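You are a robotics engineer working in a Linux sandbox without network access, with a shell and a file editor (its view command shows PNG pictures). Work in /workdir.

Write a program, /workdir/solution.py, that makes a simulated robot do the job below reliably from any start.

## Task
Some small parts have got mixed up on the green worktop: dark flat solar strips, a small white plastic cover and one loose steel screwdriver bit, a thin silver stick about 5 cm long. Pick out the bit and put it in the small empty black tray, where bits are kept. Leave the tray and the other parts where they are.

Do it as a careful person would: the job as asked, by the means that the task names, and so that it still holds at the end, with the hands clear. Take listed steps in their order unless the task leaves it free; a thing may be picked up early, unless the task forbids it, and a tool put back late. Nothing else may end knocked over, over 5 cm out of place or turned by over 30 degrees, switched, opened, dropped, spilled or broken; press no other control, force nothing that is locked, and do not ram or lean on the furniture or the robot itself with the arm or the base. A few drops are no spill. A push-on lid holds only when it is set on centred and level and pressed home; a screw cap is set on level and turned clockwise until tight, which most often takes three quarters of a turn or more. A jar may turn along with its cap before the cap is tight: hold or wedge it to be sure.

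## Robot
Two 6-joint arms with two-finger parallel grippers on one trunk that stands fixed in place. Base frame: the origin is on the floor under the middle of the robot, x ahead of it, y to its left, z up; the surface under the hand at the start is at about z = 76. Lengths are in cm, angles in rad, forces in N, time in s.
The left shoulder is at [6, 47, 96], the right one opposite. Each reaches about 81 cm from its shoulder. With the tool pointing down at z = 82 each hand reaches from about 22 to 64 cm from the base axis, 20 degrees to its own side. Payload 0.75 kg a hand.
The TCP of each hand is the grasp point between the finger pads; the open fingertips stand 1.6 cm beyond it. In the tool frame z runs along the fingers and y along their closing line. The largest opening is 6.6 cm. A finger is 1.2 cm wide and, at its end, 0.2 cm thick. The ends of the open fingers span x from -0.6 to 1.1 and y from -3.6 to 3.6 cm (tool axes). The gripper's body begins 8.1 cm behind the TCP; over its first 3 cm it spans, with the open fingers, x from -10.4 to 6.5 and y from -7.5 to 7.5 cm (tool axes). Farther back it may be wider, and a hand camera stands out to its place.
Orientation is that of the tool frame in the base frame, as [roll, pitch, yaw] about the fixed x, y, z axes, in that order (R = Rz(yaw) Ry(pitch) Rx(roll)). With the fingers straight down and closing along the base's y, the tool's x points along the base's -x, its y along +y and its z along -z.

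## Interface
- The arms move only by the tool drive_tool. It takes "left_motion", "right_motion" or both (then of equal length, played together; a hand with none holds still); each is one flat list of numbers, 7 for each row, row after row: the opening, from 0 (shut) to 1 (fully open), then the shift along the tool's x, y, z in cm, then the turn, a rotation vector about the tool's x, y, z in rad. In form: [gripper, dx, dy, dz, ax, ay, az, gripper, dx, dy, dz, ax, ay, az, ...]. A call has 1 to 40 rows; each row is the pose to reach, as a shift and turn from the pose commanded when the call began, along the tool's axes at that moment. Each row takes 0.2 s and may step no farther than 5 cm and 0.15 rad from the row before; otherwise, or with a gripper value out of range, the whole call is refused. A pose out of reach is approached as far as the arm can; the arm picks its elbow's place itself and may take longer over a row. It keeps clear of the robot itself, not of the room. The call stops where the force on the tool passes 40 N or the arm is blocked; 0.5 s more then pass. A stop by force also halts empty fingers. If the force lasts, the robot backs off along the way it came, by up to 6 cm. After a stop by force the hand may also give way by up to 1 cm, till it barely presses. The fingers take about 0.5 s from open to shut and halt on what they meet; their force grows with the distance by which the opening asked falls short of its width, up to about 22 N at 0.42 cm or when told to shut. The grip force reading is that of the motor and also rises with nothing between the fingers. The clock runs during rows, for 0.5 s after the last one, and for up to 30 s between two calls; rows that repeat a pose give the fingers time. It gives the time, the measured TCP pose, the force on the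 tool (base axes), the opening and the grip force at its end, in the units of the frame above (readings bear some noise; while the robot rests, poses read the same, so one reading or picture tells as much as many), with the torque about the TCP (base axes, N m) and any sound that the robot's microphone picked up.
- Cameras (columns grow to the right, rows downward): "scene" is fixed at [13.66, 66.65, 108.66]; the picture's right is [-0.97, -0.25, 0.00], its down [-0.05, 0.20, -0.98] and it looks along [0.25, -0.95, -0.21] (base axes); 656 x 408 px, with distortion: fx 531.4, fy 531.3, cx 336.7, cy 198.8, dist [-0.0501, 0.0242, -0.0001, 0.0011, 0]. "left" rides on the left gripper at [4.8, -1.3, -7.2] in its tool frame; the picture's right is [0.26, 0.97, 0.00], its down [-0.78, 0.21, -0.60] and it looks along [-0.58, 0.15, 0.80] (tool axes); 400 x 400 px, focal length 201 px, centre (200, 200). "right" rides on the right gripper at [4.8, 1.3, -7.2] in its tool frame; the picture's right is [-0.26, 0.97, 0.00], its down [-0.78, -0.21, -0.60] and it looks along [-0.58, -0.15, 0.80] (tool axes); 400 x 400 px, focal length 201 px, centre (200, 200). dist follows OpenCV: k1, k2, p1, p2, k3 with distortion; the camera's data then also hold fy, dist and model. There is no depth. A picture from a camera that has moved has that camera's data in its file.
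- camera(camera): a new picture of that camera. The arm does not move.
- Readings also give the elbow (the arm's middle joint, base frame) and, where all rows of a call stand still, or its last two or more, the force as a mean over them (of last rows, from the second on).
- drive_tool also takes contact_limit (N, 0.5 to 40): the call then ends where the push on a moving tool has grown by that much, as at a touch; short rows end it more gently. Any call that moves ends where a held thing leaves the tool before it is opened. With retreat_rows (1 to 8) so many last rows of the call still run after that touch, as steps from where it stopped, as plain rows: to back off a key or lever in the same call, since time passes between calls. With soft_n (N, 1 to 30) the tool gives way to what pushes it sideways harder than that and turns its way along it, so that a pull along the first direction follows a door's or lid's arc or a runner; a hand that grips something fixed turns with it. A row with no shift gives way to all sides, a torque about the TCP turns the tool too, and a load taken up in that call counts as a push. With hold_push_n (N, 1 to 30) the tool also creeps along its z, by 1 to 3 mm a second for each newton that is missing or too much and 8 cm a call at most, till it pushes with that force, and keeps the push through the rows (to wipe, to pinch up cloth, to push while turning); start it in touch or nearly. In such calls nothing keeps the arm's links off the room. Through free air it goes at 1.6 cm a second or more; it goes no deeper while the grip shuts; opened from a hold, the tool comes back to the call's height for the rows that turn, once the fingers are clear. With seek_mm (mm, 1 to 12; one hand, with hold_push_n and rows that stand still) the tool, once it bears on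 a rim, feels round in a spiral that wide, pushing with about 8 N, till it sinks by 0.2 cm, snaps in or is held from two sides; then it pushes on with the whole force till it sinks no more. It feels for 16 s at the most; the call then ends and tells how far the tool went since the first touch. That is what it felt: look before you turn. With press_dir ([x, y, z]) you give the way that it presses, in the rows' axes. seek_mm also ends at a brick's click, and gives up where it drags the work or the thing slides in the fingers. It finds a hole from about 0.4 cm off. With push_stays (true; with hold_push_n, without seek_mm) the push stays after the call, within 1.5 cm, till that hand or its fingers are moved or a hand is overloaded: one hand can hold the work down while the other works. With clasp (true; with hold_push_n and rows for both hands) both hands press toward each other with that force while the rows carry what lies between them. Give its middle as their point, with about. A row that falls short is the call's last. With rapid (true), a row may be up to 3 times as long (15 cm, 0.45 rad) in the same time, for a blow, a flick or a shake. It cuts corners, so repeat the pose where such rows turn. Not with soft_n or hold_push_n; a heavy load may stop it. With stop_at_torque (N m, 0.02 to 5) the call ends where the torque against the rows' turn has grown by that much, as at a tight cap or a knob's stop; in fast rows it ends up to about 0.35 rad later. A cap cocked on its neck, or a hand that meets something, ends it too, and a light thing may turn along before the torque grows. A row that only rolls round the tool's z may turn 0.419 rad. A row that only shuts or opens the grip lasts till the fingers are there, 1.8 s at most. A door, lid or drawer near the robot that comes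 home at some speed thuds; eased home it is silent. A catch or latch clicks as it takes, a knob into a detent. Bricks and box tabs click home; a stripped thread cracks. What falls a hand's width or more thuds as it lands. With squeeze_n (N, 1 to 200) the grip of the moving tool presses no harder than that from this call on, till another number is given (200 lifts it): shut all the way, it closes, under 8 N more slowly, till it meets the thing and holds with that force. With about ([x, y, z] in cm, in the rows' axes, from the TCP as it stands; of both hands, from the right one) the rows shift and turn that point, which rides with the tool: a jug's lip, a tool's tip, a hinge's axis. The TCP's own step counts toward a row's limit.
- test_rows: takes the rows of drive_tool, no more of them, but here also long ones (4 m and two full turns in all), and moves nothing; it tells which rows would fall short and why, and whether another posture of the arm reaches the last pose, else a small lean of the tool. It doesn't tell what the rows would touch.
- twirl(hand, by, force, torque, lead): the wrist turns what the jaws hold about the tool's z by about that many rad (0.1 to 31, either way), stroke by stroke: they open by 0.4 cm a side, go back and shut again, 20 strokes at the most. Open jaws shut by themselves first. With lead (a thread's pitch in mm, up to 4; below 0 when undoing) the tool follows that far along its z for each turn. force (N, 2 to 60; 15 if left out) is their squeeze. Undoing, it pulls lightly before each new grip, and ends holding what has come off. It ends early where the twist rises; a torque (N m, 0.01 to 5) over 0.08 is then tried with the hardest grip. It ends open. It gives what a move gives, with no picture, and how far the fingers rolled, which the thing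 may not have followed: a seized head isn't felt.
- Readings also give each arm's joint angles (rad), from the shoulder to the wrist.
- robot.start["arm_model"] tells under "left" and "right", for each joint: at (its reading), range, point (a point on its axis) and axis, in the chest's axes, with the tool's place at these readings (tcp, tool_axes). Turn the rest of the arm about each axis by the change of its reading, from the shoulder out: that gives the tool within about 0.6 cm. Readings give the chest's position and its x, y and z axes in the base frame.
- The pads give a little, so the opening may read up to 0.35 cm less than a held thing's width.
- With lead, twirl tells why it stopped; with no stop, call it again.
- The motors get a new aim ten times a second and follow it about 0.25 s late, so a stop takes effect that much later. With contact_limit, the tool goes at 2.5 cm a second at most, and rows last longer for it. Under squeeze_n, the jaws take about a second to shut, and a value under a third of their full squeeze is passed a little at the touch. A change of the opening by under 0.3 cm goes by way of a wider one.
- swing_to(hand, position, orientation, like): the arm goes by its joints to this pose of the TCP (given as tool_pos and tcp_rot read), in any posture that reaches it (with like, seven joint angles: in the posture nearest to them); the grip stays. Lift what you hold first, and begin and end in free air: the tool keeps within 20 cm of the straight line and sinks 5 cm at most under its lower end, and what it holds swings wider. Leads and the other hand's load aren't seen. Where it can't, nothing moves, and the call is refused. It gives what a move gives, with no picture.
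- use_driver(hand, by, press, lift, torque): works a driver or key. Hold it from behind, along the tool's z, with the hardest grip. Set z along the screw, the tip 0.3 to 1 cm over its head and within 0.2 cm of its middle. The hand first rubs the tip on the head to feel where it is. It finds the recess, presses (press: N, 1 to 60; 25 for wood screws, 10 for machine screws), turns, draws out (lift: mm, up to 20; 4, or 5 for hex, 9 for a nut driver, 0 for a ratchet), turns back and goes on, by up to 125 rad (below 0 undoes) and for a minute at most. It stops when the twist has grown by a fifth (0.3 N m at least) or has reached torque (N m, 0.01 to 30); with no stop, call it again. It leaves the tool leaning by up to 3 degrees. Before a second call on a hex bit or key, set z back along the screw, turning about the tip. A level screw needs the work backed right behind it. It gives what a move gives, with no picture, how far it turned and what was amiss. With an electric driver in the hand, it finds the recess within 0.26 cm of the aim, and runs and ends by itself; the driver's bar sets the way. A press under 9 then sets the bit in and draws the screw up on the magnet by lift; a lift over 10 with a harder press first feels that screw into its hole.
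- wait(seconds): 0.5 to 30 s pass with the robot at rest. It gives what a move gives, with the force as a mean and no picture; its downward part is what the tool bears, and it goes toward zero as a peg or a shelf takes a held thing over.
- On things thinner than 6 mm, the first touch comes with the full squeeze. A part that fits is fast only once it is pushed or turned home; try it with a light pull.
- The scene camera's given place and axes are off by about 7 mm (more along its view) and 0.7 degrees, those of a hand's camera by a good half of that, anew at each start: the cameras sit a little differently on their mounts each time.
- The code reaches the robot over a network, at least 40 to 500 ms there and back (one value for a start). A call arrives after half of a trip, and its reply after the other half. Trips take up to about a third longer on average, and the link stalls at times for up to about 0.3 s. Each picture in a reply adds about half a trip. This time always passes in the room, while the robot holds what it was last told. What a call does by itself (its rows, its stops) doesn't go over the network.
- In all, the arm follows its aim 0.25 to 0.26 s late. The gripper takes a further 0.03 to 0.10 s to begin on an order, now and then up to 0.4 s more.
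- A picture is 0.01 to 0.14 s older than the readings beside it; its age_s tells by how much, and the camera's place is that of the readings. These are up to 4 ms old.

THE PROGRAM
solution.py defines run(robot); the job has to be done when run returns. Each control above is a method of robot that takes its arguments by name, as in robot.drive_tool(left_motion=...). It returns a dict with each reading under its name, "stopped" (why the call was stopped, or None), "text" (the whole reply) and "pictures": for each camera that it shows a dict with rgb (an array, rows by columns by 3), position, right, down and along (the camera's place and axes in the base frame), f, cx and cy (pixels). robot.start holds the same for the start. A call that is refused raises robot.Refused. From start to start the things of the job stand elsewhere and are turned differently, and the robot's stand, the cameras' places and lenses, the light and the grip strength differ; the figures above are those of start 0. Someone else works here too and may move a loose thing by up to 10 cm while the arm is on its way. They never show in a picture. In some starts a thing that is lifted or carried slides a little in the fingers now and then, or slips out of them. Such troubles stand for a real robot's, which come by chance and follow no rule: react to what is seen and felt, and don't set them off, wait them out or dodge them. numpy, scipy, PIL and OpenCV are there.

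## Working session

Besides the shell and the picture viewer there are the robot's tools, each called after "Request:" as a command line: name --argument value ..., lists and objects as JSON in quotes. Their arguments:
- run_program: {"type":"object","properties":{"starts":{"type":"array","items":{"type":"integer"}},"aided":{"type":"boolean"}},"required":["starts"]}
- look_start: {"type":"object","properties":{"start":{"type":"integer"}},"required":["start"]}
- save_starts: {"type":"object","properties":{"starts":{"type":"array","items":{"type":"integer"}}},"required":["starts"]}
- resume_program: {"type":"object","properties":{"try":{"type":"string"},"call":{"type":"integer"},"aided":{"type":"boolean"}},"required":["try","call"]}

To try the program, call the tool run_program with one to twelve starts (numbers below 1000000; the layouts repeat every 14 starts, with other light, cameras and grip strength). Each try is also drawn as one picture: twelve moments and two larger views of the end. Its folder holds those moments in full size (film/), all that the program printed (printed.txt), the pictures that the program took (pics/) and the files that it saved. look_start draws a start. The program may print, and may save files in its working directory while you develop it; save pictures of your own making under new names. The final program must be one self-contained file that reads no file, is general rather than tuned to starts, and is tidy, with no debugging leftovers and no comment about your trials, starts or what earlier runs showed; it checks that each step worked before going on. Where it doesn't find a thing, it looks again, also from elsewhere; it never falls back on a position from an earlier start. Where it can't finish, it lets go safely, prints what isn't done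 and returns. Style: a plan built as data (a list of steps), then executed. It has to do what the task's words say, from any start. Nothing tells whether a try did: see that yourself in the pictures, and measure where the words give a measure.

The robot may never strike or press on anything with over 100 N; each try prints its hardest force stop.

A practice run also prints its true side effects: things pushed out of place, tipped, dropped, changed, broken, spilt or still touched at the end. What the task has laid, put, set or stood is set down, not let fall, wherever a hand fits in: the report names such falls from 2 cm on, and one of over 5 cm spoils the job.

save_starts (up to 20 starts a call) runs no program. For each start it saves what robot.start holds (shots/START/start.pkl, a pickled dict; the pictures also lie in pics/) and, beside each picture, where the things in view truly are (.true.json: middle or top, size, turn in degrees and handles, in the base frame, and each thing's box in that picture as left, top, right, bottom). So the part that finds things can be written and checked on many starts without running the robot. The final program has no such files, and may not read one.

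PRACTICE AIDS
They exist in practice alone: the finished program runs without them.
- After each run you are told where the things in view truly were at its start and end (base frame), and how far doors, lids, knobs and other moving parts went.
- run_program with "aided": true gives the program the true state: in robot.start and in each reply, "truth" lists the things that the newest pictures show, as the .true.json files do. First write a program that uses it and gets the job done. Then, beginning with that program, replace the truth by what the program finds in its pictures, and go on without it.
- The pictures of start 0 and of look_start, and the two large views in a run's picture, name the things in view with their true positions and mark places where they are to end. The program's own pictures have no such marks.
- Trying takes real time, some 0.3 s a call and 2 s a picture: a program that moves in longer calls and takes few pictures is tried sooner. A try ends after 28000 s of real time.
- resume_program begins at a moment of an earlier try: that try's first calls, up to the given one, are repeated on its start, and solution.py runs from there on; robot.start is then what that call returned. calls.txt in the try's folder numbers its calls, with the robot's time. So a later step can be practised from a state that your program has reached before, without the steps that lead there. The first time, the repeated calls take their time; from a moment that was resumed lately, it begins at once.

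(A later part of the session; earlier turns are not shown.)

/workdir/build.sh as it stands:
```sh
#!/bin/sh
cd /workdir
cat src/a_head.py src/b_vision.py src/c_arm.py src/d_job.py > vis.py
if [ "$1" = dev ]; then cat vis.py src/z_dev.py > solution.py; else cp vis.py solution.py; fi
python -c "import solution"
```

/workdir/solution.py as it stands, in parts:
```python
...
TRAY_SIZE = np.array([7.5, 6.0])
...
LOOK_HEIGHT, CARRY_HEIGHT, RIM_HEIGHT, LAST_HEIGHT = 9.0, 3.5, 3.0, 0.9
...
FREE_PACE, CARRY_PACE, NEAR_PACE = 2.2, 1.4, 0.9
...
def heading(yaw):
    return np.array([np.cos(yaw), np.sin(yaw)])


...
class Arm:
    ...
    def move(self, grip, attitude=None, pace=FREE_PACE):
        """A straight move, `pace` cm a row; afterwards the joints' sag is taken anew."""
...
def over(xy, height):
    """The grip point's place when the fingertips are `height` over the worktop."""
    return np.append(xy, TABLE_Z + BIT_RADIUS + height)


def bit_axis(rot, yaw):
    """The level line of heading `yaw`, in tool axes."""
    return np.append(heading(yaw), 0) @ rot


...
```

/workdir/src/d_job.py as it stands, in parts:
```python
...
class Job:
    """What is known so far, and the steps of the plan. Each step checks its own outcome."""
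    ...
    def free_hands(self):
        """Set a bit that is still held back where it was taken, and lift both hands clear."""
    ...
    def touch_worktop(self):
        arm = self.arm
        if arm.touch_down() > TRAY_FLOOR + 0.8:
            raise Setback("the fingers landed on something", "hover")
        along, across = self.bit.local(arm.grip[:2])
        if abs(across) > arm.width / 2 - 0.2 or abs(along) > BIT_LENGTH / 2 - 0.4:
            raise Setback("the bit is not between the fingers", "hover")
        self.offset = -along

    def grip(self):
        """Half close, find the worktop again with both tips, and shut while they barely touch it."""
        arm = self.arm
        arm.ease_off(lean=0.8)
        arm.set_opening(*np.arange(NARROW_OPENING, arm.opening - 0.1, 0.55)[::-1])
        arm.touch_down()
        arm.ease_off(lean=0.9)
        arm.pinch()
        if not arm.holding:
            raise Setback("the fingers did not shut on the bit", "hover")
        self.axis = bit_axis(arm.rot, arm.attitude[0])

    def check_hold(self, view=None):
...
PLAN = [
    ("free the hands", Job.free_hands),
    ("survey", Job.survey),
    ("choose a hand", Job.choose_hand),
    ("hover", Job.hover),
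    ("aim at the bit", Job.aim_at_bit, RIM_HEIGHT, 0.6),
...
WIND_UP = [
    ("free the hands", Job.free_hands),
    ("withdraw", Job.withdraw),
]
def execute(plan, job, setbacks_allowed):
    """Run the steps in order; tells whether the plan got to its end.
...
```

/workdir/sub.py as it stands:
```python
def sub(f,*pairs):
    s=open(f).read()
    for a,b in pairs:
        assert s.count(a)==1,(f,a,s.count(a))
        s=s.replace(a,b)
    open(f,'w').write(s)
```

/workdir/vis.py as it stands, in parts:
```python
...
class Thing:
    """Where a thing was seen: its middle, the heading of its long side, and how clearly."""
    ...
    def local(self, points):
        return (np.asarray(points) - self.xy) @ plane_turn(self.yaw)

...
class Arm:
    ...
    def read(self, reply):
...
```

```bash
cd /workdir && grep -A32 "^touch the worktop" runs/025_start12/dev.txt | tail -33 | grep "row h\|^[a-z]" | cut -c1-70 | head -22; python - <<'E'
import pickle,glob,numpy as np,re
from vis import *
rows=[]
for run in sorted(glob.glob('runs/022_*')+glob.glob('runs/02[345]_*')+glob.glob('runs/019_*')):
    txt=open(run+'/dev.txt').read().splitlines();step='';bit=None;a0=a1=None
    for l in txt:
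        if not l.startswith(' '):step=l;continue
        m=re.match(r'\s+find_bit \(array\(\[\s*(\S+)\s*,\s*(\S+)\s*\]\), (\S+),',l)
        if m:bit=Thing(np.array([float(m[1]),float(m[2])]),np.radians(float(m[3])),1)
        m=re.match(r'\s+row h \S+ \[\s*(\S+)\s+(\S+?)\s*\]',l)
        if m and step=='touch the worktop':a0=-bit.local([float(m[1]),float(m[2])])[0]
        if m and step=='grip':a1=-bit.local([float(m[1]),float(m[2])])[0]
        m=re.match(r'\s+offset (-?\d\S*)',l)
        if m and step=='lift' and a0 is not None:rows.append((a0,a1,float(m[1])));a0=None
r=np.array(rows);print(len(r));d=r[:,1]-r[:,0]
print('drift mean %.2f sd %.2f max %.2f'%(d.mean(),d.std(),abs(d).max()))
for k in(0,1):e=r[:,2]-r[:,k];print(k,'err mean %.2f sd %.2f max %.2f'%(e.mean(),e.std(),abs(e).max()))
print(r[abs(d)>.35].round(2))
E
```

```text
touch the worktop
      row h 1.02 [48.76  4.6 ] Fz 4.97 w 2.6
      row h 0.90 [48.84  4.5 ] Fz 5.21 w 2.6
      row h 0.62 [48.85  4.49] Fz 5.22 w 2.6
      row h 0.47 [48.87  4.48] Fz 5.41 w 2.6
      row h 0.10 [48.83  4.5 ] Fz 5.25 w 2.6
      row h 0.03 [48.9   4.45] Fz 10.65 w 2.61
      row h 0.04 [48.9   4.45] Fz 9.79 w 2.61
grip
      row h 0.07 [49.06  4.29] Fz 5.24 w 2.6
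      row h 0.06 [49.12  4.27] Fz 3.68 w 2.1
      row h 0.04 [49.12  4.31] Fz 3.41 w 1.59
      row h 0.02 [49.19  4.46] Fz 3.43 w 0.99
      row h 0.02 [49.26  4.37] Fz 11.1 w 1.01
      row h 0.02 [49.28  4.36] Fz 8.96 w 1.0
      row h 0.02 [49.48  4.24] Fz 5.94 w 0.72
      row h 0.01 [49.46  4.2 ] Fz 5.32 w 0.36
      row h 0.01 [49.5   4.23] Fz 5.68 w 0.24
lift
carry
aim at the tray
74
drift mean -0.09 sd 0.14 max 0.64
0 err mean -0.16 sd 0.26 max 0.96
1 err mean -0.06 sd 0.21 max 0.95
[[ 0.02 -0.35 -0.28]
 [-0.13 -0.52 -0.88]
 [-0.39 -0.9  -0.96]
 [-1.95 -2.58 -2.64]]
```

```bash
cd /workdir && python - <<'E'
from sub import sub
sub('src/d_job.py',("        self.offset = -along\n",""),
("        self.axis = bit_axis(arm.rot, arm.attitude[0])\n","        self.axis, self.offset = bit_axis(arm.rot, arm.attitude[0]), -self.bit.local(arm.grip[:2])[0]\n"))
E
cat > src/y_rimtest.py <<'E'


# ======== rim and wind-up practice
def _run(robot):
    job=Job(robot);execute(PLAN[:4],job,3);a=job.arm
    for turn in (0,np.pi):
        xy=job.tray.xy+heading(job.tray.yaw+turn)*(TRAY_SIZE[0]/2-0.2)
        a.opening=1.4
        a.move(over(xy,RIM_HEIGHT),job.pick.attitude)
        try:a.move(over(xy,LAST_HEIGHT),job.pick.attitude,NEAR_PACE);print('no bearing',a.height)
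        except Setback as e:print(e,a.height,a.lift_force)
        job.free_hands();print('rose to',a.height)
    print(execute(PLAN[:11],job,5),a.holding)
    print('wind-up',execute(WIND_UP,job,3),a.holding)
E
./build.sh dev && cat src/y_rimtest.py >> solution.py
```

```text
(no output)
```

Request:
run_program --starts '[12,7]'

```text
start 12: the program ran to its end; ended at 112 s after 61 calls; force stops 0; side effects: none; picture: runs/026_start12/film.png
truly, at the start (base frame, cm): spare bit middle [43.5, 2.0, 76.2], turned -90.0 degrees; bit box middle [52.1, 7.1, 77.1], turned 164.0 degrees; solar panel middle [44.0, 15.0, 76.1], turned 10.0 degrees; solar panel middle [42.0, -5.5, 76.1], turned 15.0 degrees; solar panel middle [42.0, 9.5, 76.1], turned -20.0 degrees; plug cover middle [44.0, -11.5, 76.2], turned -70.0 degrees; unscrewed torch middle [68.0, 16.0, 78.3], turned -86.0 degrees; unscrewed torch middle [68.0, 7.5, 78.3], turned -94.0 degrees; green-ringed torch middle [68.5, -11.5, 78.3], turned -92.0 degrees; unscrewed torch middle [68.0, -1.0, 78.3], turned -89.0 degrees; yellow-ringed torch middle [68.5, -20.0, 78.3], turned 93.0 degrees
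truly, at the end (base frame, cm): spare bit middle [43.7, 2.4, 76.2], turned 90.0 degrees; bit box middle [52.6, 7.0, 77.1], turned 163.0 degrees; solar panel middle [44.0, 15.0, 76.1], turned 10.0 degrees; plug cover middle [44.0, -11.5, 76.2], turned -70.0 degrees; solar panel middle [42.0, 9.5, 76.1], turned -20.0 degrees; solar panel middle [42.0, -5.5, 76.1], turned 15.0 degrees; yellow-ringed torch plug slider middle [62.2, -20.3, 78.9], slid to 0.0 (shut 0.0, open 1.6); torch plug slider middle [61.9, 15.6, 76.6], slid to 0.0 (shut 0.0, open 1.6); wiping cloth middle [65.8, -36.5, 76.1], its own corners [[58.8, -29.9, 76.1], [59.6, -42.5, 76.3], [72.0, -42.8, 76.4], [71.4, -30.2, 76.2]], 100% lying open; yellow-ringed torch middle [68.5, -20.0, 78.3], turned 93.0 degrees; unscrewed torch middle [68.0, 16.0, 78.3], turned -86.0 degrees; green-ringed torch middle [68.5, -11.5, 78.3], turned -92.0 degrees
truly, parts that move: yellow-ringed torch switch slides from 0 (shut) to 5 (open) mm: -0 at the start, -0 to -0 on the way, -0 at the end; torch plug slider slides from 0 (shut) to 16 (open) mm: 0 at the start, 0 to 0 on the way, 0 at the end; yellow-ringed torch plug slider slides from 0 (shut) to 16 (open) mm: 0 at the start, 0 to 0 on the way, 0 at the end
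the hand bears on something 2.2036905220244183 11.03
rose to 7.324812426403129
the hand bears on something 2.2337694155909578 13.45
rose to 8.694119611602078
True True
wind-up True False

start 7: the program ran to its end; ended at 155 s after 90 calls; force stops 0; side effects: none; picture: runs/026_start7/film.png
truly, at the start (base frame, cm): spare bit middle [33.5, 2.0, 76.2], turned -90.0 degrees; bit box middle [43.4, 14.0, 77.1], turned -16.0 degrees; solar panel middle [32.0, -5.5, 76.1], turned 15.0 degrees; plug cover middle [34.0, -11.5, 76.2], turned -70.0 degrees; solar panel middle [32.0, 9.5, 76.1], turned -20.0 degrees; solar panel middle [34.0, 15.0, 76.1], turned 10.0 degrees; unscrewed torch middle [58.0, -1.0, 78.3], turned -89.0 degrees; yellow-ringed torch plug slider middle [52.2, -20.3, 78.9], slid to 0.0 (shut 0.0, open 1.6); green-ringed torch middle [58.5, -11.5, 78.3], turned -92.0 degrees; unscrewed torch middle [58.0, 7.5, 78.3], turned -94.0 degrees; unscrewed torch middle [58.0, 16.0, 78.3], turned -86.0 degrees; yellow-ringed torch middle [58.5, -20.0, 78.3], turned 93.0 degrees; yellow-ringed torch switch middle [60.7, -19.9, 80.4], slid to -0.0 (shut 0.0, open 0.5); lens ring middle [66.5, -11.7, 79.1], turned -92.0 degrees; lens ring middle [66.5, -19.6, 79.1], turned 93.0 degrees; reflector middle [71.2, -3.7, 77.3], turned 67.0 degrees
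truly, at the end (base frame, cm): spare bit middle [33.2, 2.5, 76.2], turned -90.0 degrees; bit box middle [43.9, 13.8, 77.1], turned -15.0 degrees; yellow-ringed torch plug slider middle [52.2, -20.3, 78.9], slid to 0.0 (shut 0.0, open 1.6); solar panel middle [34.0, 15.0, 76.1], turned 10.0 degrees; plug cover middle [34.0, -11.5, 76.2], turned -70.0 degrees; solar panel middle [32.0, 9.5, 76.1], turned -20.0 degrees; wiping cloth middle [55.8, -36.5, 76.1], its own corners [[48.7, -29.9, 76.1], [49.6, -42.5, 76.3], [62.0, -42.8, 76.4], [61.3, -30.2, 76.2]], 100% lying open; yellow-ringed torch middle [58.5, -20.0, 78.3], turned 93.0 degrees; solar panel middle [32.0, -5.5, 76.1], turned 15.0 degrees; yellow-ringed torch switch middle [60.7, -19.9, 80.4], slid to -0.0 (shut 0.0, open 0.5); unscrewed torch middle [58.0, 16.0, 78.3], turned -86.0 degrees; green-ringed torch middle [58.5, -11.5, 78.3], turned -92.0 degrees; unscrewed torch middle [58.0, 7.5, 78.3], turned -94.0 degrees; lens ring middle [66.5, -19.6, 79.1], turned 93.0 degrees; unscrewed torch middle [58.0, -1.0, 78.3], turned -89.0 degrees; screwdriver cord middle [66.8, 39.9, 76.6]
truly, parts that move: yellow-ringed torch plug slider slides from 0 (shut) to 16 (open) mm: 0 at the start, 0 to 0 on the way, 0 at the end; yellow-ringed torch switch slides from 0 (shut) to 5 (open) mm: -0 at the start, -0 to -0 on the way, -0 at the end
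the hand bears on something 2.0515252420850647 13.86
rose to 9.08147236443388
the hand bears on something 1.932913471307801 18.59
rose to 8.974147509773163
grip: stopped in row 4 (left hand): the held thing left the tool; the commanded pose is now the measured one
True True
wind-up True False
```

```bash
cd /workdir && ./build.sh && wc -l solution.py && grep -n "open(\|pickle\|_LOG\|truth" solution.py; awk 'length>120' solution.py; md5sum solution.py
```

```text
929 solution.py
72eb374e3dab9c3a50243ba09a32acd8  solution.py
```

Request:
run_program --starts '[100,101,102,103,104,105,106,107,108,109,110,111]'

```text
start 100: the program ran to its end; ended at 71 s after 46 calls; force stops 0; side effects: none; picture: runs/027_start100/film.png
truly, at the start (base frame, cm): spare bit middle [38.5, -3.0, 76.2], turned -90.0 degrees; bit box middle [46.5, -7.7, 77.1], turned 105.0 degrees; yellow-ringed torch plug slider middle [57.2, -25.3, 78.9], slid to 0.0 (shut 0.0, open 1.6); solar panel middle [39.0, 10.0, 76.1], turned 10.0 degrees; solar panel middle [37.0, 4.5, 76.1], turned -20.0 degrees; plug cover middle [39.0, -16.5, 76.2], turned -70.0 degrees; yellow-ringed torch middle [63.5, -25.0, 78.3], turned 93.0 degrees; yellow-ringed torch switch middle [65.7, -24.9, 80.4], slid to -0.0 (shut 0.0, open 0.5); wiping cloth middle [60.8, -41.5, 76.1], its own corners [[53.8, -34.9, 76.1], [54.6, -47.5, 76.3], [67.0, -47.8, 76.4], [66.4, -35.2, 76.2]], 100% lying open; green-ringed torch middle [63.5, -16.5, 78.3], turned -92.0 degrees; solar panel middle [37.0, -10.5, 76.1], turned 15.0 degrees; lens ring middle [71.5, -24.6, 79.1], turned 93.0 degrees; lens ring middle [71.5, -16.7, 79.1], turned -92.0 degrees; unscrewed torch middle [63.0, -6.0, 78.3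], turned -89.0 degrees; unscrewed torch middle [63.0, 11.0, 78.3], turned -86.0 degrees; unscrewed torch middle [63.0, 2.5, 78.3], turned -94.0 degrees
truly, at the end (base frame, cm): spare bit middle [46.5, -7.9, 76.6], turned -2.0 degrees; bit box middle [46.2, -7.7, 77.1], turned 105.0 degrees; plug cover middle [39.0, -16.5, 76.2], turned -70.0 degrees; solar panel middle [39.0, 10.0, 76.1], turned 10.0 degrees; solar panel middle [37.0, -10.5, 76.1], turned 15.0 degrees; yellow-ringed torch plug slider middle [57.2, -25.3, 78.9], slid to 0.0 (shut 0.0, open 1.6); solar panel middle [37.0, 4.5, 76.1], turned -20.0 degrees; yellow-ringed torch middle [63.5, -25.0, 78.3], turned 93.0 degrees; yellow-ringed torch switch middle [65.7, -24.9, 80.4], slid to -0.0 (shut 0.0, open 0.5); green-ringed torch middle [63.5, -16.5, 78.3], turned -92.0 degrees; wiping cloth middle [60.8, -41.5, 76.1], its own corners [[53.8, -34.9, 76.1], [54.6, -47.5, 76.3], [67.0, -47.8, 76.4], [66.4, -35.2, 76.2]], 100% lying open; unscrewed torch middle [63.0, 11.0, 78.3], turned -86.0 degrees; unscrewed torch middle [63.0, -6.0, 78.3], turned -89.0 degrees; unscrewed torch middle [63.0, 2.5, 78.3], turned -94.0 degrees; lens ring middle [71.5, -24.6, 79.1], turned 93.0 degrees
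truly, parts that move: yellow-ringed torch plug slider slides from 0 (shut) to 16 (open) mm: 0 at the start, 0 to 0 on the way, 0 at the end; yellow-ringed torch switch slides from 0 (shut) to 5 (open) mm: -0 at the start, -0 to -0 on the way, -0 at the end
Done: the bit lies in the tray.

start 101: the program ran to its end; ended at 75 s after 45 calls; force stops 0; side effects: none; picture: runs/027_start101/film.png
truly, at the start (base frame, cm): spare bit middle [38.5, 7.0, 76.2], turned -90.0 degrees; bit box middle [48.4, 14.7, 77.1], turned 9.0 degrees; plug cover middle [39.0, -6.5, 76.2], turned -70.0 degrees; solar panel middle [37.0, -0.5, 76.1], turned 15.0 degrees; yellow-ringed torch plug slider middle [57.2, -15.3, 78.9], slid to 0.0 (shut 0.0, open 1.6); solar panel middle [37.0, 14.5, 76.1], turned -20.0 degrees; solar panel middle [39.0, 20.0, 76.1], turned 10.0 degrees; green-ringed torch middle [63.5, -6.5, 78.3], turned -92.0 degrees; yellow-ringed torch middle [63.5, -15.0, 78.3], turned 93.0 degrees; unscrewed torch middle [63.0, 4.0, 78.3], turned -89.0 degrees; unscrewed torch middle [63.0, 12.5, 78.3], turned -94.0 degrees; unscrewed torch middle [63.0, 21.0, 78.3], turned -86.0 degrees; wiping cloth middle [60.8, -31.5, 76.1], its own corners [[53.8, -24.9, 76.1], [54.6, -37.5, 76.3], [67.0, -37.8, 76.4], [66.4, -25.2, 76.2]], 100% lying open; lens ring middle [71.5, -6.7, 79.1], turned -92.0 degrees; lens ring middle [71.5, -14.6, 79.1], turned 93.0 degrees
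truly, at the end (base frame, cm): spare bit middle [48.4, 14.9, 76.6], turned 83.0 degrees; bit box middle [48.5, 15.0, 77.1], turned 9.0 degrees; solar panel middle [39.0, 20.0, 76.1], turned 10.0 degrees; solar panel middle [37.0, 14.5, 76.1], turned -20.0 degrees; plug cover middle [39.0, -6.5, 76.2], turned -70.0 degrees; wiping cloth middle [60.8, -31.5, 76.1], its own corners [[53.8, -24.9, 76.1], [54.6, -37.5, 76.3], [67.0, -37.8, 76.4], [66.4, -25.2, 76.2]], 100% lying open; solar panel middle [37.0, -0.5, 76.1], turned 15.0 degrees; unscrewed torch middle [63.0, 21.0, 78.3], turned -86.0 degrees; yellow-ringed torch middle [63.5, -15.0, 78.3], turned 93.0 degrees; unscrewed torch middle [63.0, 12.5, 78.3], turned -94.0 degrees; green-ringed torch middle [63.5, -6.5, 78.3], turned -92.0 degrees; unscrewed torch middle [63.0, 4.0, 78.3], turned -89.0 degrees
truly, parts that move: yellow-ringed torch plug slider slides from 0 (shut) to 16 (open) mm: 0 at the start, 0 to 0 on the way, 0 at the end
Done: the bit lies in the tray.

start 102: the program ran to its end; ended at 87 s after 49 calls; force stops 0; side effects: none; picture: runs/027_start102/film.png
truly, at the start (base frame, cm): spare bit middle [38.5, -3.0, 76.2], turned -90.0 degrees; bit box middle [48.0, -1.2, 77.1], turned -175.0 degrees; plug cover middle [39.0, -16.5, 76.2], turned -70.0 degrees; solar panel middle [37.0, -10.5, 76.1], turned 15.0 degrees; yellow-ringed torch plug slider middle [57.2, -25.3, 78.9], slid to 0.0 (shut 0.0, open 1.6); solar panel middle [39.0, 10.0, 76.1], turned 10.0 degrees; solar panel middle [37.0, 4.5, 76.1], turned -20.0 degrees; green-ringed torch middle [63.5, -16.5, 78.3], turned -92.0 degrees; yellow-ringed torch middle [63.5, -25.0, 78.3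], turned 93.0 degrees; yellow-ringed torch switch middle [65.7, -24.9, 80.4], slid to -0.0 (shut 0.0, open 0.5); unscrewed torch middle [63.0, -6.0, 78.3], turned -89.0 degrees; wiping cloth middle [60.7, -41.5, 76.1], its own corners [[53.7, -34.9, 76.1], [54.6, -47.5, 76.3], [67.0, -47.8, 76.4], [66.3, -35.2, 76.2]], 100% lying open; unscrewed torch middle [63.0, 2.5, 78.3], turned -94.0 degrees; unscrewed torch middle [63.0, 11.0, 78.3], turned -86.0 degrees; lens ring middle [71.5, -16.7, 79.1], turned -92.0 degrees; lens ring middle [71.5, -24.6, 79.1], turned 93.0 degrees
truly, at the end (base frame, cm): spare bit middle [47.4, -0.8, 76.6], turned -68.0 degrees; bit box middle [47.9, -1.1, 77.1], turned -175.0 degrees; plug cover middle [39.0, -16.5, 76.2], turned -70.0 degrees; solar panel middle [39.0, 10.0, 76.1], turned 10.0 degrees; solar panel middle [37.0, -10.5, 76.1], turned 15.0 degrees; yellow-ringed torch plug slider middle [57.2, -25.3, 78.9], slid to 0.0 (shut 0.0, open 1.6); solar panel middle [37.0, 4.5, 76.1], turned -20.0 degrees; yellow-ringed torch middle [63.5, -25.0, 78.3], turned 93.0 degrees; yellow-ringed torch switch middle [65.7, -24.9, 80.4], slid to -0.0 (shut 0.0, open 0.5); green-ringed torch middle [63.5, -16.5, 78.3], turned -92.0 degrees; wiping cloth middle [60.7, -41.5, 76.1], its own corners [[53.7, -34.9, 76.1], [54.6, -47.5, 76.3], [67.0, -47.8, 76.4], [66.3, -35.2, 76.2]], 100% lying open; unscrewed torch middle [63.0, 11.0, 78.3], turned -86.0 degrees; unscrewed torch middle [63.0, -6.0, 78.3], turned -89.0 degrees; unscrewed torch middle [63.0, 2.5, 78.3], turned -94.0 degrees; lens ring middle [71.5, -24.6, 79.1], turned 93.0 degrees
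truly, parts that move: yellow-ringed torch plug slider slides from 0 (shut) to 16 (open) mm: 0 at the start, 0 to 0 on the way, 0 at the end; yellow-ringed torch switch slides from 0 (shut) to 5 (open) mm: -0 at the start, -0 to -0 on the way, -0 at the end
Done: the bit lies in the tray.

start 103: the program ran to its end; ended at 80 s after 42 calls; force stops 0; side effects: none; picture: runs/027_start103/film.png
truly, at the start (base frame, cm): spare bit middle [38.5, -3.0, 76.2], turned -90.0 degrees; bit box middle [47.1, -3.0, 77.1], turned -127.0 degrees; solar panel middle [39.0, 10.0, 76.1], turned 10.0 degrees; solar panel middle [37.0, 4.5, 76.1], turned -20.0 degrees; plug cover middle [39.0, -16.5, 76.2], turned -70.0 degrees; solar panel middle [37.0, -10.5, 76.1], turned 15.0 degrees; yellow-ringed torch plug slider middle [57.2, -25.3, 78.9], slid to 0.0 (shut 0.0, open 1.6); unscrewed torch middle [63.0, 11.0, 78.3], turned -86.0 degrees; yellow-ringed torch middle [63.5, -25.0, 78.3], turned 93.0 degrees; green-ringed torch middle [63.5, -16.5, 78.3], turned -92.0 degrees; unscrewed torch middle [63.0, 2.5, 78.3], turned -94.0 degrees; unscrewed torch middle [63.0, -6.0, 78.3], turned -89.0 degrees; wiping cloth middle [60.7, -41.5, 76.1], its own corners [[53.7, -34.9, 76.1], [54.6, -47.5, 76.3], [67.0, -47.8, 76.4], [66.3, -35.2, 76.2]], 100% lying open; lens ring middle [71.5, -24.6, 79.1], turned 93.0 degrees; lens ring middle [71.5, -16.7, 79.1], turned -92.0 degrees
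truly, at the end (base frame, cm): spare bit middle [47.2, -3.4, 76.6], turned -54.0 degrees; bit box middle [47.2, -3.0, 77.1], turned -127.0 degrees; plug cover middle [39.0, -16.5, 76.2], turned -70.0 degrees; solar panel middle [39.0, 10.0, 76.1], turned 10.0 degrees; solar panel middle [37.0, -10.5, 76.1], turned 15.0 degrees; yellow-ringed torch plug slider middle [57.2, -25.3, 78.9], slid to 0.0 (shut 0.0, open 1.6); solar panel middle [37.0, 4.5, 76.1], turned -20.0 degrees; yellow-ringed torch middle [63.5, -25.0, 78.3], turned 93.0 degrees; yellow-ringed torch switch middle [65.7, -24.9, 80.4], slid to -0.0 (shut 0.0, open 0.5); wiping cloth middle [60.7, -41.5, 76.1], its own corners [[53.7, -34.9, 76.1], [54.6, -47.5, 76.3], [67.0, -47.8, 76.4], [66.3, -35.2, 76.2]], 100% lying open; green-ringed torch middle [63.5, -16.5, 78.3], turned -92.0 degrees; unscrewed torch middle [63.0, 11.0, 78.3], turned -86.0 degrees; unscrewed torch middle [63.0, -6.0, 78.3], turned -89.0 degrees; lens ring middle [71.5, -24.6, 79.1], turned 93.0 degrees; unscrewed torch middle [63.0, 2.5, 78.3], turned -94.0 degrees
truly, parts that move: yellow-ringed torch plug slider slides from 0 (shut) to 16 (open) mm: 0 at the start, 0 to 0 on the way, 0 at the end; yellow-ringed torch switch slides from 0 (shut) to 5 (open) mm: -0 at the start, -0 to -0 on the way, -0 at the end
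Done: the bit lies in the tray.

start 104: the program ran to its end; ended at 99 s after 50 calls; force stops 0; side effects: none; picture: runs/027_start104/film.png
truly, at the start (base frame, cm): spare bit middle [33.5, 7.0, 76.2], turned -90.0 degrees; bit box middle [41.5, 1.6, 77.1], turned -66.0 degrees; plug cover middle [34.0, -6.5, 76.2], turned -70.0 degrees; solar panel middle [32.0, -0.5, 76.1], turned 15.0 degrees; solar panel middle [32.0, 14.5, 76.1], turned -20.0 degrees; solar panel middle [34.0, 20.0, 76.1], turned 10.0 degrees; green-ringed torch middle [58.5, -6.5, 78.3], turned -92.0 degrees; yellow-ringed torch middle [58.5, -15.0, 78.3], turned 93.0 degrees; unscrewed torch middle [58.0, 4.0, 78.3], turned -89.0 degrees; unscrewed torch middle [58.0, 12.5, 78.3], turned -94.0 degrees; unscrewed torch middle [58.0, 21.0, 78.3], turned -86.0 degrees
truly, at the end (base frame, cm): spare bit middle [41.8, 2.0, 76.6], turned 43.0 degrees; bit box middle [41.7, 2.0, 77.1], turned -66.0 degrees; solar panel middle [34.0, 20.0, 76.1], turned 10.0 degrees; solar panel middle [32.0, 14.5, 76.1], turned -20.0 degrees; plug cover middle [34.0, -6.5, 76.2], turned -70.0 degrees; wiping cloth middle [55.8, -31.5, 76.1], its own corners [[48.7, -24.9, 76.1], [49.6, -37.5, 76.3], [62.0, -37.8, 76.4], [61.3, -25.2, 76.2]], 100% lying open; unscrewed torch middle [58.0, 21.0, 78.3], turned -86.0 degrees; yellow-ringed torch middle [58.5, -15.0, 78.3], turned 93.0 degrees; yellow-ringed torch switch middle [60.7, -14.9, 80.4], slid to -0.0 (shut 0.0, open 0.5); unscrewed torch middle [58.0, 12.5, 78.3], turned -94.0 degrees; solar panel middle [32.0, -0.5, 76.1], turned 15.0 degrees; green-ringed torch middle [58.5, -6.5, 78.3], turned -92.0 degrees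; unscrewed torch middle [58.0, 4.0, 78.3], turned -89.0 degrees; lens ring middle [66.5, -14.6, 79.1], turned 93.0 degrees
truly, parts that move: yellow-ringed torch switch slides from 0 (shut) to 5 (open) mm: -0 at the start, -0 to -0 on the way, -0 at the end
Done: the bit lies in the tray.

start 105: the program ran to its end; ended at 92 s after 47 calls; force stops 0; side effects: none; picture: runs/027_start105/film.png
truly, at the start (base frame, cm): spare bit middle [33.5, 2.0, 76.2], turned -90.0 degrees; bit box middle [43.4, 14.0, 77.1], turned -16.0 degrees; solar panel middle [32.0, -5.5, 76.1], turned 15.0 degrees; plug cover middle [34.0, -11.5, 76.2], turned -70.0 degrees; screwdriver cord middle [66.8, 39.9, 76.6]; solar panel middle [32.0, 9.5, 76.1], turned -20.0 degrees; unscrewed torch middle [58.0, 16.0, 78.3], turned -86.0 degrees; solar panel middle [34.0, 15.0, 76.1], turned 10.0 degrees; unscrewed torch middle [58.0, 7.5, 78.3], turned -94.0 degrees; unscrewed torch middle [58.0, -1.0, 78.3], turned -89.0 degrees; count slip middle [77.0, 42.0, 76.1], its own corners [[72.3, 46.4, 76.0], [71.3, 39.1, 76.0], [81.7, 37.6, 76.0], [82.7, 44.9, 76.0]], 100% lying open; green-ringed torch middle [58.5, -11.5, 78.3], turned -92.0 degrees; lens ring middle [73.5, 15.5, 76.7], turned -90.0 degrees; yellow-ringed torch middle [58.5, -20.0, 78.3], turned 93.0 degrees; screwed torch middle [84.0, 20.5, 85.2], turned -90.0 degrees
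truly, at the end (base frame, cm): spare bit middle [43.5, 14.0, 76.6], turned -90.0 degrees; bit box middle [43.6, 13.9, 77.1], turned -15.0 degrees; solar panel middle [34.0, 15.0, 76.1], turned 10.0 degrees; yellow-ringed torch plug slider middle [52.2, -20.3, 78.9], slid to 0.0 (shut 0.0, open 1.6); plug cover middle [34.0, -11.5, 76.2], turned -70.0 degrees; solar panel middle [32.0, 9.5, 76.1], turned -20.0 degrees; wiping cloth middle [55.8, -36.5, 76.1], its own corners [[48.7, -29.9, 76.1], [49.6, -42.5, 76.3], [62.0, -42.8, 76.4], [61.3, -30.2, 76.2]], 100% lying open; solar panel middle [32.0, -5.5, 76.1], turned 15.0 degrees; yellow-ringed torch middle [58.5, -20.0, 78.3], turned 93.0 degrees; unscrewed torch middle [58.0, 16.0, 78.3], turned -86.0 degrees; green-ringed torch middle [58.5, -11.5, 78.3], turned -92.0 degrees; unscrewed torch middle [58.0, 7.5, 78.3], turned -94.0 degrees; lens ring middle [66.5, -19.6, 79.1], turned 93.0 degrees; unscrewed torch middle [58.0, -1.0, 78.3], turned -89.0 degrees; screwdriver cord middle [66.8, 39.9, 76.6]
truly, parts that move: yellow-ringed torch plug slider slides from 0 (shut) to 16 (open) mm: 0 at the start, 0 to 0 on the way, 0 at the end
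Done: the bit lies in the tray.

start 106: the program ran to its end; ended at 102 s after 50 calls; force stops 0; side effects: none; picture: runs/027_start106/film.png
truly, at the start (base frame, cm): spare bit middle [33.5, -3.0, 76.2], turned -90.0 degrees; bit box middle [42.5, -17.9, 77.1], turned -44.0 degrees; solar panel middle [34.0, 10.0, 76.1], turned 10.0 degrees; solar panel middle [32.0, 4.5, 76.1], turned -20.0 degrees; solar panel middle [32.0, -10.5, 76.1], turned 15.0 degrees; unscrewed torch middle [58.0, 11.0, 78.3], turned -86.0 degrees; unscrewed torch middle [58.0, 2.5, 78.3], turned -94.0 degrees; plug cover middle [34.0, -16.5, 76.2], turned -70.0 degrees; unscrewed torch middle [58.0, -6.0, 78.3], turned -89.0 degrees; yellow-ringed torch plug slider middle [52.2, -25.3, 78.9], slid to 0.0 (shut 0.0, open 1.6); green-ringed torch middle [58.5, -16.5, 78.3], turned -92.0 degrees; yellow-ringed torch middle [58.5, -25.0, 78.3], turned 93.0 degrees; yellow-ringed torch switch middle [60.7, -24.9, 80.4], slid to -0.0 (shut 0.0, open 0.5)
truly, at the end (base frame, cm): spare bit middle [42.3, -17.9, 76.6], turned -117.0 degrees; bit box middle [42.6, -17.9, 77.1], turned -44.0 degrees; plug cover middle [34.0, -16.5, 76.2], turned -70.0 degrees; yellow-ringed torch plug slider middle [52.2, -25.3, 78.9], slid to 0.0 (shut 0.0, open 1.6); solar panel middle [32.0, -10.5, 76.1], turned 15.0 degrees; solar panel middle [34.0, 10.0, 76.1], turned 10.0 degrees; yellow-ringed torch middle [58.5, -25.0, 78.3], turned 93.0 degrees; yellow-ringed torch switch middle [60.7, -24.9, 80.4], slid to -0.0 (shut 0.0, open 0.5); solar panel middle [32.0, 4.5, 76.1], turned -20.0 degrees; green-ringed torch middle [58.5, -16.5, 78.3], turned -92.0 degrees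; wiping cloth middle [55.7, -41.5, 76.1], its own corners [[48.7, -34.9, 76.1], [49.6, -47.5, 76.3], [62.0, -47.8, 76.4], [61.3, -35.2, 76.2]], 100% lying open; unscrewed torch middle [58.0, 11.0, 78.3], turned -86.0 degrees; lens ring middle [66.5, -24.6, 79.1], turned 93.0 degrees; unscrewed torch middle [58.0, -6.0, 78.3], turned -89.0 degrees; screwdriver cord middle [66.8, 34.9, 76.6]; lens ring middle [66.5, -16.7, 79.1], turned -92.0 degrees
truly, parts that move: yellow-ringed torch plug slider slides from 0 (shut) to 16 (open) mm: 0 at the start, 0 to 0 on the way, 0 at the end; yellow-ringed torch switch slides from 0 (shut) to 5 (open) mm: -0 at the start, -0 to -0 on the way, -0 at the end
Done: the bit lies in the tray.

start 107: the program ran to its end; ended at 86 s after 44 calls; force stops 0; side effects: none; picture: runs/027_start107/film.png
truly, at the start (base frame, cm): spare bit middle [33.5, -3.0, 76.2], turned -90.0 degrees; bit box middle [43.1, -10.5, 77.1], turned -95.0 degrees; solar panel middle [34.0, 10.0, 76.1], turned 10.0 degrees; solar panel middle [32.0, 4.5, 76.1], turned -20.0 degrees; solar panel middle [32.0, -10.5, 76.1], turned 15.0 degrees; unscrewed torch middle [58.0, 11.0, 78.3], turned -86.0 degrees; unscrewed torch middle [58.0, 2.5, 78.3], turned -94.0 degrees; plug cover middle [34.0, -16.5, 76.2], turned -70.0 degrees; unscrewed torch middle [58.0, -6.0, 78.3], turned -89.0 degrees; yellow-ringed torch plug slider middle [52.2, -25.3, 78.9], slid to 0.0 (shut 0.0, open 1.6); yellow-ringed torch middle [58.5, -25.0, 78.3], turned 93.0 degrees; green-ringed torch middle [58.5, -16.5, 78.3], turned -92.0 degrees; wiping cloth middle [55.7, -41.5, 76.1], its own corners [[48.7, -34.9, 76.1], [49.6, -47.5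, 76.3], [62.0, -47.8, 76.4], [61.3, -35.2, 76.2]], 100% lying open; lens ring middle [66.5, -24.6, 79.1], turned 93.0 degrees; lens ring middle [66.5, -16.7, 79.1], turned -92.0 degrees; lens ring middle [73.5, 10.5, 76.7], turned -90.0 degrees
truly, at the end (base frame, cm): spare bit middle [43.2, -10.6, 76.6], turned -24.0 degrees; bit box middle [43.1, -10.4, 77.1], turned -95.0 degrees; plug cover middle [34.0, -16.5, 76.2], turned -70.0 degrees; yellow-ringed torch plug slider middle [52.2, -25.3, 78.9], slid to 0.0 (shut 0.0, open 1.6); solar panel middle [34.0, 10.0, 76.1], turned 10.0 degrees; solar panel middle [32.0, -10.5, 76.1], turned 15.0 degrees; yellow-ringed torch middle [58.5, -25.0, 78.3], turned 93.0 degrees; yellow-ringed torch switch middle [60.7, -24.9, 80.4], slid to -0.0 (shut 0.0, open 0.5); solar panel middle [32.0, 4.5, 76.1], turned -20.0 degrees; green-ringed torch middle [58.5, -16.5, 78.3], turned -92.0 degrees; wiping cloth middle [55.7, -41.5, 76.1], its own corners [[48.7, -34.9, 76.1], [49.6, -47.5, 76.3], [62.0, -47.8, 76.4], [61.3, -35.2, 76.2]], 100% lying open; unscrewed torch middle [58.0, 11.0, 78.3], turned -86.0 degrees; lens ring middle [66.5, -24.6, 79.1], turned 93.0 degrees; unscrewed torch middle [58.0, -6.0, 78.3], turned -89.0 degrees; screwdriver cord middle [66.8, 34.9, 76.6]; unscrewed torch middle [58.0, 2.5, 78.3], turned -94.0 degrees
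truly, parts that move: yellow-ringed torch plug slider slides from 0 (shut) to 16 (open) mm: 0 at the start, 0 to 0 on the way, 0 at the end; green-ringed torch plug slider slides from 0 (shut) to 16 (open) mm: 0 at the start, 0 to 0 on the way, 0 at the end; yellow-ringed torch switch slides from 0 (shut) to 5 (open) mm: -0 at the start, -0 to -0 on the way, -0 at the end
Done: the bit lies in the tray.

start 108: the program ran to its end; ended at 73 s after 44 calls; force stops 0; side effects: none; picture: runs/027_start108/film.png
truly, at the start (base frame, cm): spare bit middle [33.5, -3.0, 76.2], turned -90.0 degrees; bit box middle [43.0, 0.7, 77.1], turned -178.0 degrees; solar panel middle [34.0, 10.0, 76.1], turned 10.0 degrees; solar panel middle [32.0, 4.5, 76.1], turned -20.0 degrees; plug cover middle [34.0, -16.5, 76.2], turned -70.0 degrees; solar panel middle [32.0, -10.5, 76.1], turned 15.0 degrees; unscrewed torch middle [58.0, 11.0, 78.3], turned -86.0 degrees; yellow-ringed torch plug slider middle [52.2, -25.3, 78.9], slid to 0.0 (shut 0.0, open 1.6); unscrewed torch middle [58.0, 2.5, 78.3], turned -94.0 degrees; green-ringed torch middle [58.5, -16.5, 78.3], turned -92.0 degrees; unscrewed torch middle [58.0, -6.0, 78.3], turned -89.0 degrees; yellow-ringed torch middle [58.5, -25.0, 78.3], turned 93.0 degrees; yellow-ringed torch switch middle [60.7, -24.9, 80.4], slid to -0.0 (shut 0.0, open 0.5); lens ring middle [66.5, -16.7, 79.1], turned -92.0 degrees; lens ring middle [66.5, -24.6, 79.1], turned 93.0 degrees
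truly, at the end (base frame, cm): spare bit middle [42.9, 0.6, 76.6], turned -71.0 degrees; bit box middle [43.3, 0.4, 77.1], turned -178.0 degrees; plug cover middle [34.0, -16.5, 76.2], turned -70.0 degrees; yellow-ringed torch plug slider middle [52.2, -25.3, 78.9], slid to 0.0 (shut 0.0, open 1.6); solar panel middle [34.0, 10.0, 76.1], turned 10.0 degrees; solar panel middle [32.0, -10.5, 76.1], turned 15.0 degrees; yellow-ringed torch middle [58.5, -25.0, 78.3], turned 93.0 degrees; yellow-ringed torch switch middle [60.7, -24.9, 80.4], slid to -0.0 (shut 0.0, open 0.5); solar panel middle [32.0, 4.5, 76.1], turned -20.0 degrees; green-ringed torch middle [58.5, -16.5, 78.3], turned -92.0 degrees; wiping cloth middle [55.7, -41.5, 76.1], its own corners [[48.7, -34.9, 76.1], [49.6, -47.5, 76.3], [62.0, -47.8, 76.4], [61.3, -35.2, 76.2]], 100% lying open; unscrewed torch middle [58.0, 11.0, 78.3], turned -86.0 degrees; unscrewed torch middle [58.0, -6.0, 78.3], turned -89.0 degrees; lens ring middle [66.5, -24.6, 79.1], turned 93.0 degrees; screwdriver cord middle [66.8, 34.9, 76.6]; unscrewed torch middle [58.0, 2.5, 78.3], turned -94.0 degrees
truly, parts that move: yellow-ringed torch plug slider slides from 0 (shut) to 16 (open) mm: 0 at the start, 0 to 0 on the way, 0 at the end; yellow-ringed torch switch slides from 0 (shut) to 5 (open) mm: -0 at the start, -0 to -0 on the way, -0 at the end
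Done: the bit lies in the tray.

start 109: the program ran to its end; ended at 80 s after 45 calls; force stops 0; side effects: none; picture: runs/027_start109/film.png
truly, at the start (base frame, cm): spare bit middle [38.5, 7.0, 76.2], turned -90.0 degrees; bit box middle [48.4, 17.0, 77.1], turned 18.0 degrees; solar panel middle [37.0, -0.5, 76.1], turned 15.0 degrees; plug cover middle [39.0, -6.5, 76.2], turned -70.0 degrees; solar panel middle [37.0, 14.5, 76.1], turned -20.0 degrees; solar panel middle [39.0, 20.0, 76.1], turned 10.0 degrees; yellow-ringed torch plug slider middle [57.2, -15.3, 78.9], slid to 0.0 (shut 0.0, open 1.6); green-ringed torch middle [63.5, -6.5, 78.3], turned -92.0 degrees; unscrewed torch middle [63.0, 4.0, 78.3], turned -89.0 degrees; yellow-ringed torch middle [63.5, -15.0, 78.3], turned 93.0 degrees; unscrewed torch middle [63.0, 12.5, 78.3], turned -94.0 degrees; unscrewed torch middle [63.0, 21.0, 78.3], turned -86.0 degrees; lens ring middle [71.5, -6.7, 79.1], turned -92.0 degrees; lens ring middle [71.5, -14.6, 79.1], turned 93.0 degrees
truly, at the end (base frame, cm): spare bit middle [48.3, 17.1, 76.6], turned -89.0 degrees; bit box middle [48.4, 17.0, 77.1], turned 18.0 degrees; solar panel middle [39.0, 20.0, 76.1], turned 10.0 degrees; solar panel middle [37.0, 14.5, 76.1], turned -20.0 degrees; plug cover middle [39.0, -6.5, 76.2], turned -70.0 degrees; yellow-ringed torch plug slider middle [57.2, -15.3, 78.9], slid to 0.0 (shut 0.0, open 1.6); wiping cloth middle [60.8, -31.5, 76.1], its own corners [[53.8, -24.9, 76.1], [54.6, -37.5, 76.3], [67.0, -37.8, 76.4], [66.4, -25.2, 76.2]], 100% lying open; solar panel middle [37.0, -0.5, 76.1], turned 15.0 degrees; unscrewed torch middle [63.0, 21.0, 78.3], turned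 -86.0 degrees; yellow-ringed torch middle [63.5, -15.0, 78.3], turned 93.0 degrees; unscrewed torch middle [63.0, 12.5, 78.3], turned -94.0 degrees; green-ringed torch middle [63.5, -6.5, 78.3], turned -92.0 degrees; unscrewed torch middle [63.0, 4.0, 78.3], turned -89.0 degrees
truly, parts that move: yellow-ringed torch plug slider slides from 0 (shut) to 16 (open) mm: 0 at the start, 0 to 0 on the way, 0 at the end
Done: the bit lies in the tray.

start 110: the program ran to its end; ended at 71 s after 45 calls; force stops 0; side effects: none; picture: runs/027_start110/film.png
truly, at the start (base frame, cm): spare bit middle [43.5, 2.0, 76.2], turned -90.0 degrees; bit box middle [52.1, 7.1, 77.1], turned 164.0 degrees; solar panel middle [42.0, -5.5, 76.1], turned 15.0 degrees; plug cover middle [44.0, -11.5, 76.2], turned -70.0 degrees; solar panel middle [42.0, 9.5, 76.1], turned -20.0 degrees; solar panel middle [44.0, 15.0, 76.1], turned 10.0 degrees; unscrewed torch middle [68.0, -1.0, 78.3], turned -89.0 degrees; green-ringed torch middle [68.5, -11.5, 78.3], turned -92.0 degrees; yellow-ringed torch middle [68.5, -20.0, 78.3], turned 93.0 degrees; unscrewed torch middle [68.0, 7.5, 78.3], turned -94.0 degrees; yellow-ringed torch switch middle [70.7, -19.9, 80.4], slid to -0.0 (shut 0.0, open 0.5); unscrewed torch middle [68.0, 16.0, 78.3], turned -86.0 degrees
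truly, at the end (base frame, cm): spare bit middle [51.9, 7.0, 76.6], turned -124.0 degrees; bit box middle [52.2, 7.1, 77.1], turned 164.0 degrees; solar panel middle [44.0, 15.0, 76.1], turned 10.0 degrees; plug cover middle [44.0, -11.5, 76.2], turned -70.0 degrees; solar panel middle [42.0, 9.5, 76.1], turned -20.0 degrees; solar panel middle [42.0, -5.5, 76.1], turned 15.0 degrees; yellow-ringed torch plug slider middle [62.2, -20.3, 78.9], slid to 0.0 (shut 0.0, open 1.6); wiping cloth middle [65.8, -36.5, 76.1], its own corners [[58.8, -29.9, 76.1], [59.6, -42.5, 76.3], [72.0, -42.8, 76.4], [71.4, -30.2, 76.2]], 100% lying open; yellow-ringed torch middle [68.5, -20.0, 78.3], turned 93.0 degrees; yellow-ringed torch switch middle [70.7, -19.9, 80.4], slid to -0.0 (shut 0.0, open 0.5); unscrewed torch middle [68.0, 16.0, 78.3], turned -86.0 degrees; green-ringed torch middle [68.5, -11.5, 78.3], turned -92.0 degrees
truly, parts that move: yellow-ringed torch switch slides from 0 (shut) to 5 (open) mm: -0 at the start, -0 to -0 on the way, -0 at the end; torch plug slider slides from 0 (shut) to 16 (open) mm: 0 at the start, 0 to 0 on the way, 0 at the end; yellow-ringed torch plug slider slides from 0 (shut) to 16 (open) mm: 0 at the start, 0 to 0 on the way, 0 at the end
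Done: the bit lies in the tray.

start 111: the program ran to its end; ended at 77 s after 43 calls; force stops 0; side effects: none; picture: runs/027_start111/film.png
truly, at the start (base frame, cm): spare bit middle [38.5, 2.0, 76.2], turned -90.0 degrees; bit box middle [47.3, 5.9, 77.1], turned 92.0 degrees; solar panel middle [39.0, 15.0, 76.1], turned 10.0 degrees; solar panel middle [37.0, 9.5, 76.1], turned -20.0 degrees; solar panel middle [37.0, -5.5, 76.1], turned 15.0 degrees; plug cover middle [39.0, -11.5, 76.2], turned -70.0 degrees; unscrewed torch middle [63.0, 16.0, 78.3], turned -86.0 degrees; unscrewed torch middle [63.0, 7.5, 78.3], turned -94.0 degrees; unscrewed torch middle [63.0, -1.0, 78.3], turned -89.0 degrees
truly, at the end (base frame, cm): spare bit middle [47.3, 5.8, 76.6], turned 18.0 degrees; bit box middle [47.6, 5.8, 77.1], turned 92.0 degrees; solar panel middle [39.0, 15.0, 76.1], turned 10.0 degrees; plug cover middle [39.0, -11.5, 76.2], turned -70.0 degrees; solar panel middle [37.0, 9.5, 76.1], turned -20.0 degrees; yellow-ringed torch plug slider middle [57.2, -20.3, 78.9], slid to 0.0 (shut 0.0, open 1.6); solar panel middle [37.0, -5.5, 76.1], turned 15.0 degrees; torch plug slider middle [56.9, 15.6, 76.6], slid to 0.0 (shut 0.0, open 1.6); wiping cloth middle [60.8, -36.5, 76.1], its own corners [[53.7, -29.9, 76.1], [54.6, -42.5, 76.3], [67.0, -42.8, 76.4], [66.3, -30.2, 76.2]], 100% lying open; yellow-ringed torch middle [63.5, -20.0, 78.3], turned 93.0 degrees; yellow-ringed torch switch middle [65.7, -19.9, 80.4], slid to -0.0 (shut 0.0, open 0.5); unscrewed torch middle [63.0, 16.0, 78.3], turned -86.0 degrees; green-ringed torch middle [63.5, -11.5, 78.3], turned -92.0 degrees; unscrewed torch middle [63.0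, 7.5, 78.3], turned -94.0 degrees; lens ring middle [71.5, -19.6, 79.1], turned 93.0 degrees
truly, parts that move: torch plug slider slides from 0 (shut) to 16 (open) mm: 0 at the start, 0 to 0 on the way, 0 at the end; yellow-ringed torch plug slider slides from 0 (shut) to 16 (open) mm: 0 at the start, 0 to 0 on the way, 0 at the end; yellow-ringed torch switch slides from 0 (shut) to 5 (open) mm: -0 at the start, -0 to -0 on the way, -0 at the end
Done: the bit lies in the tray.
```

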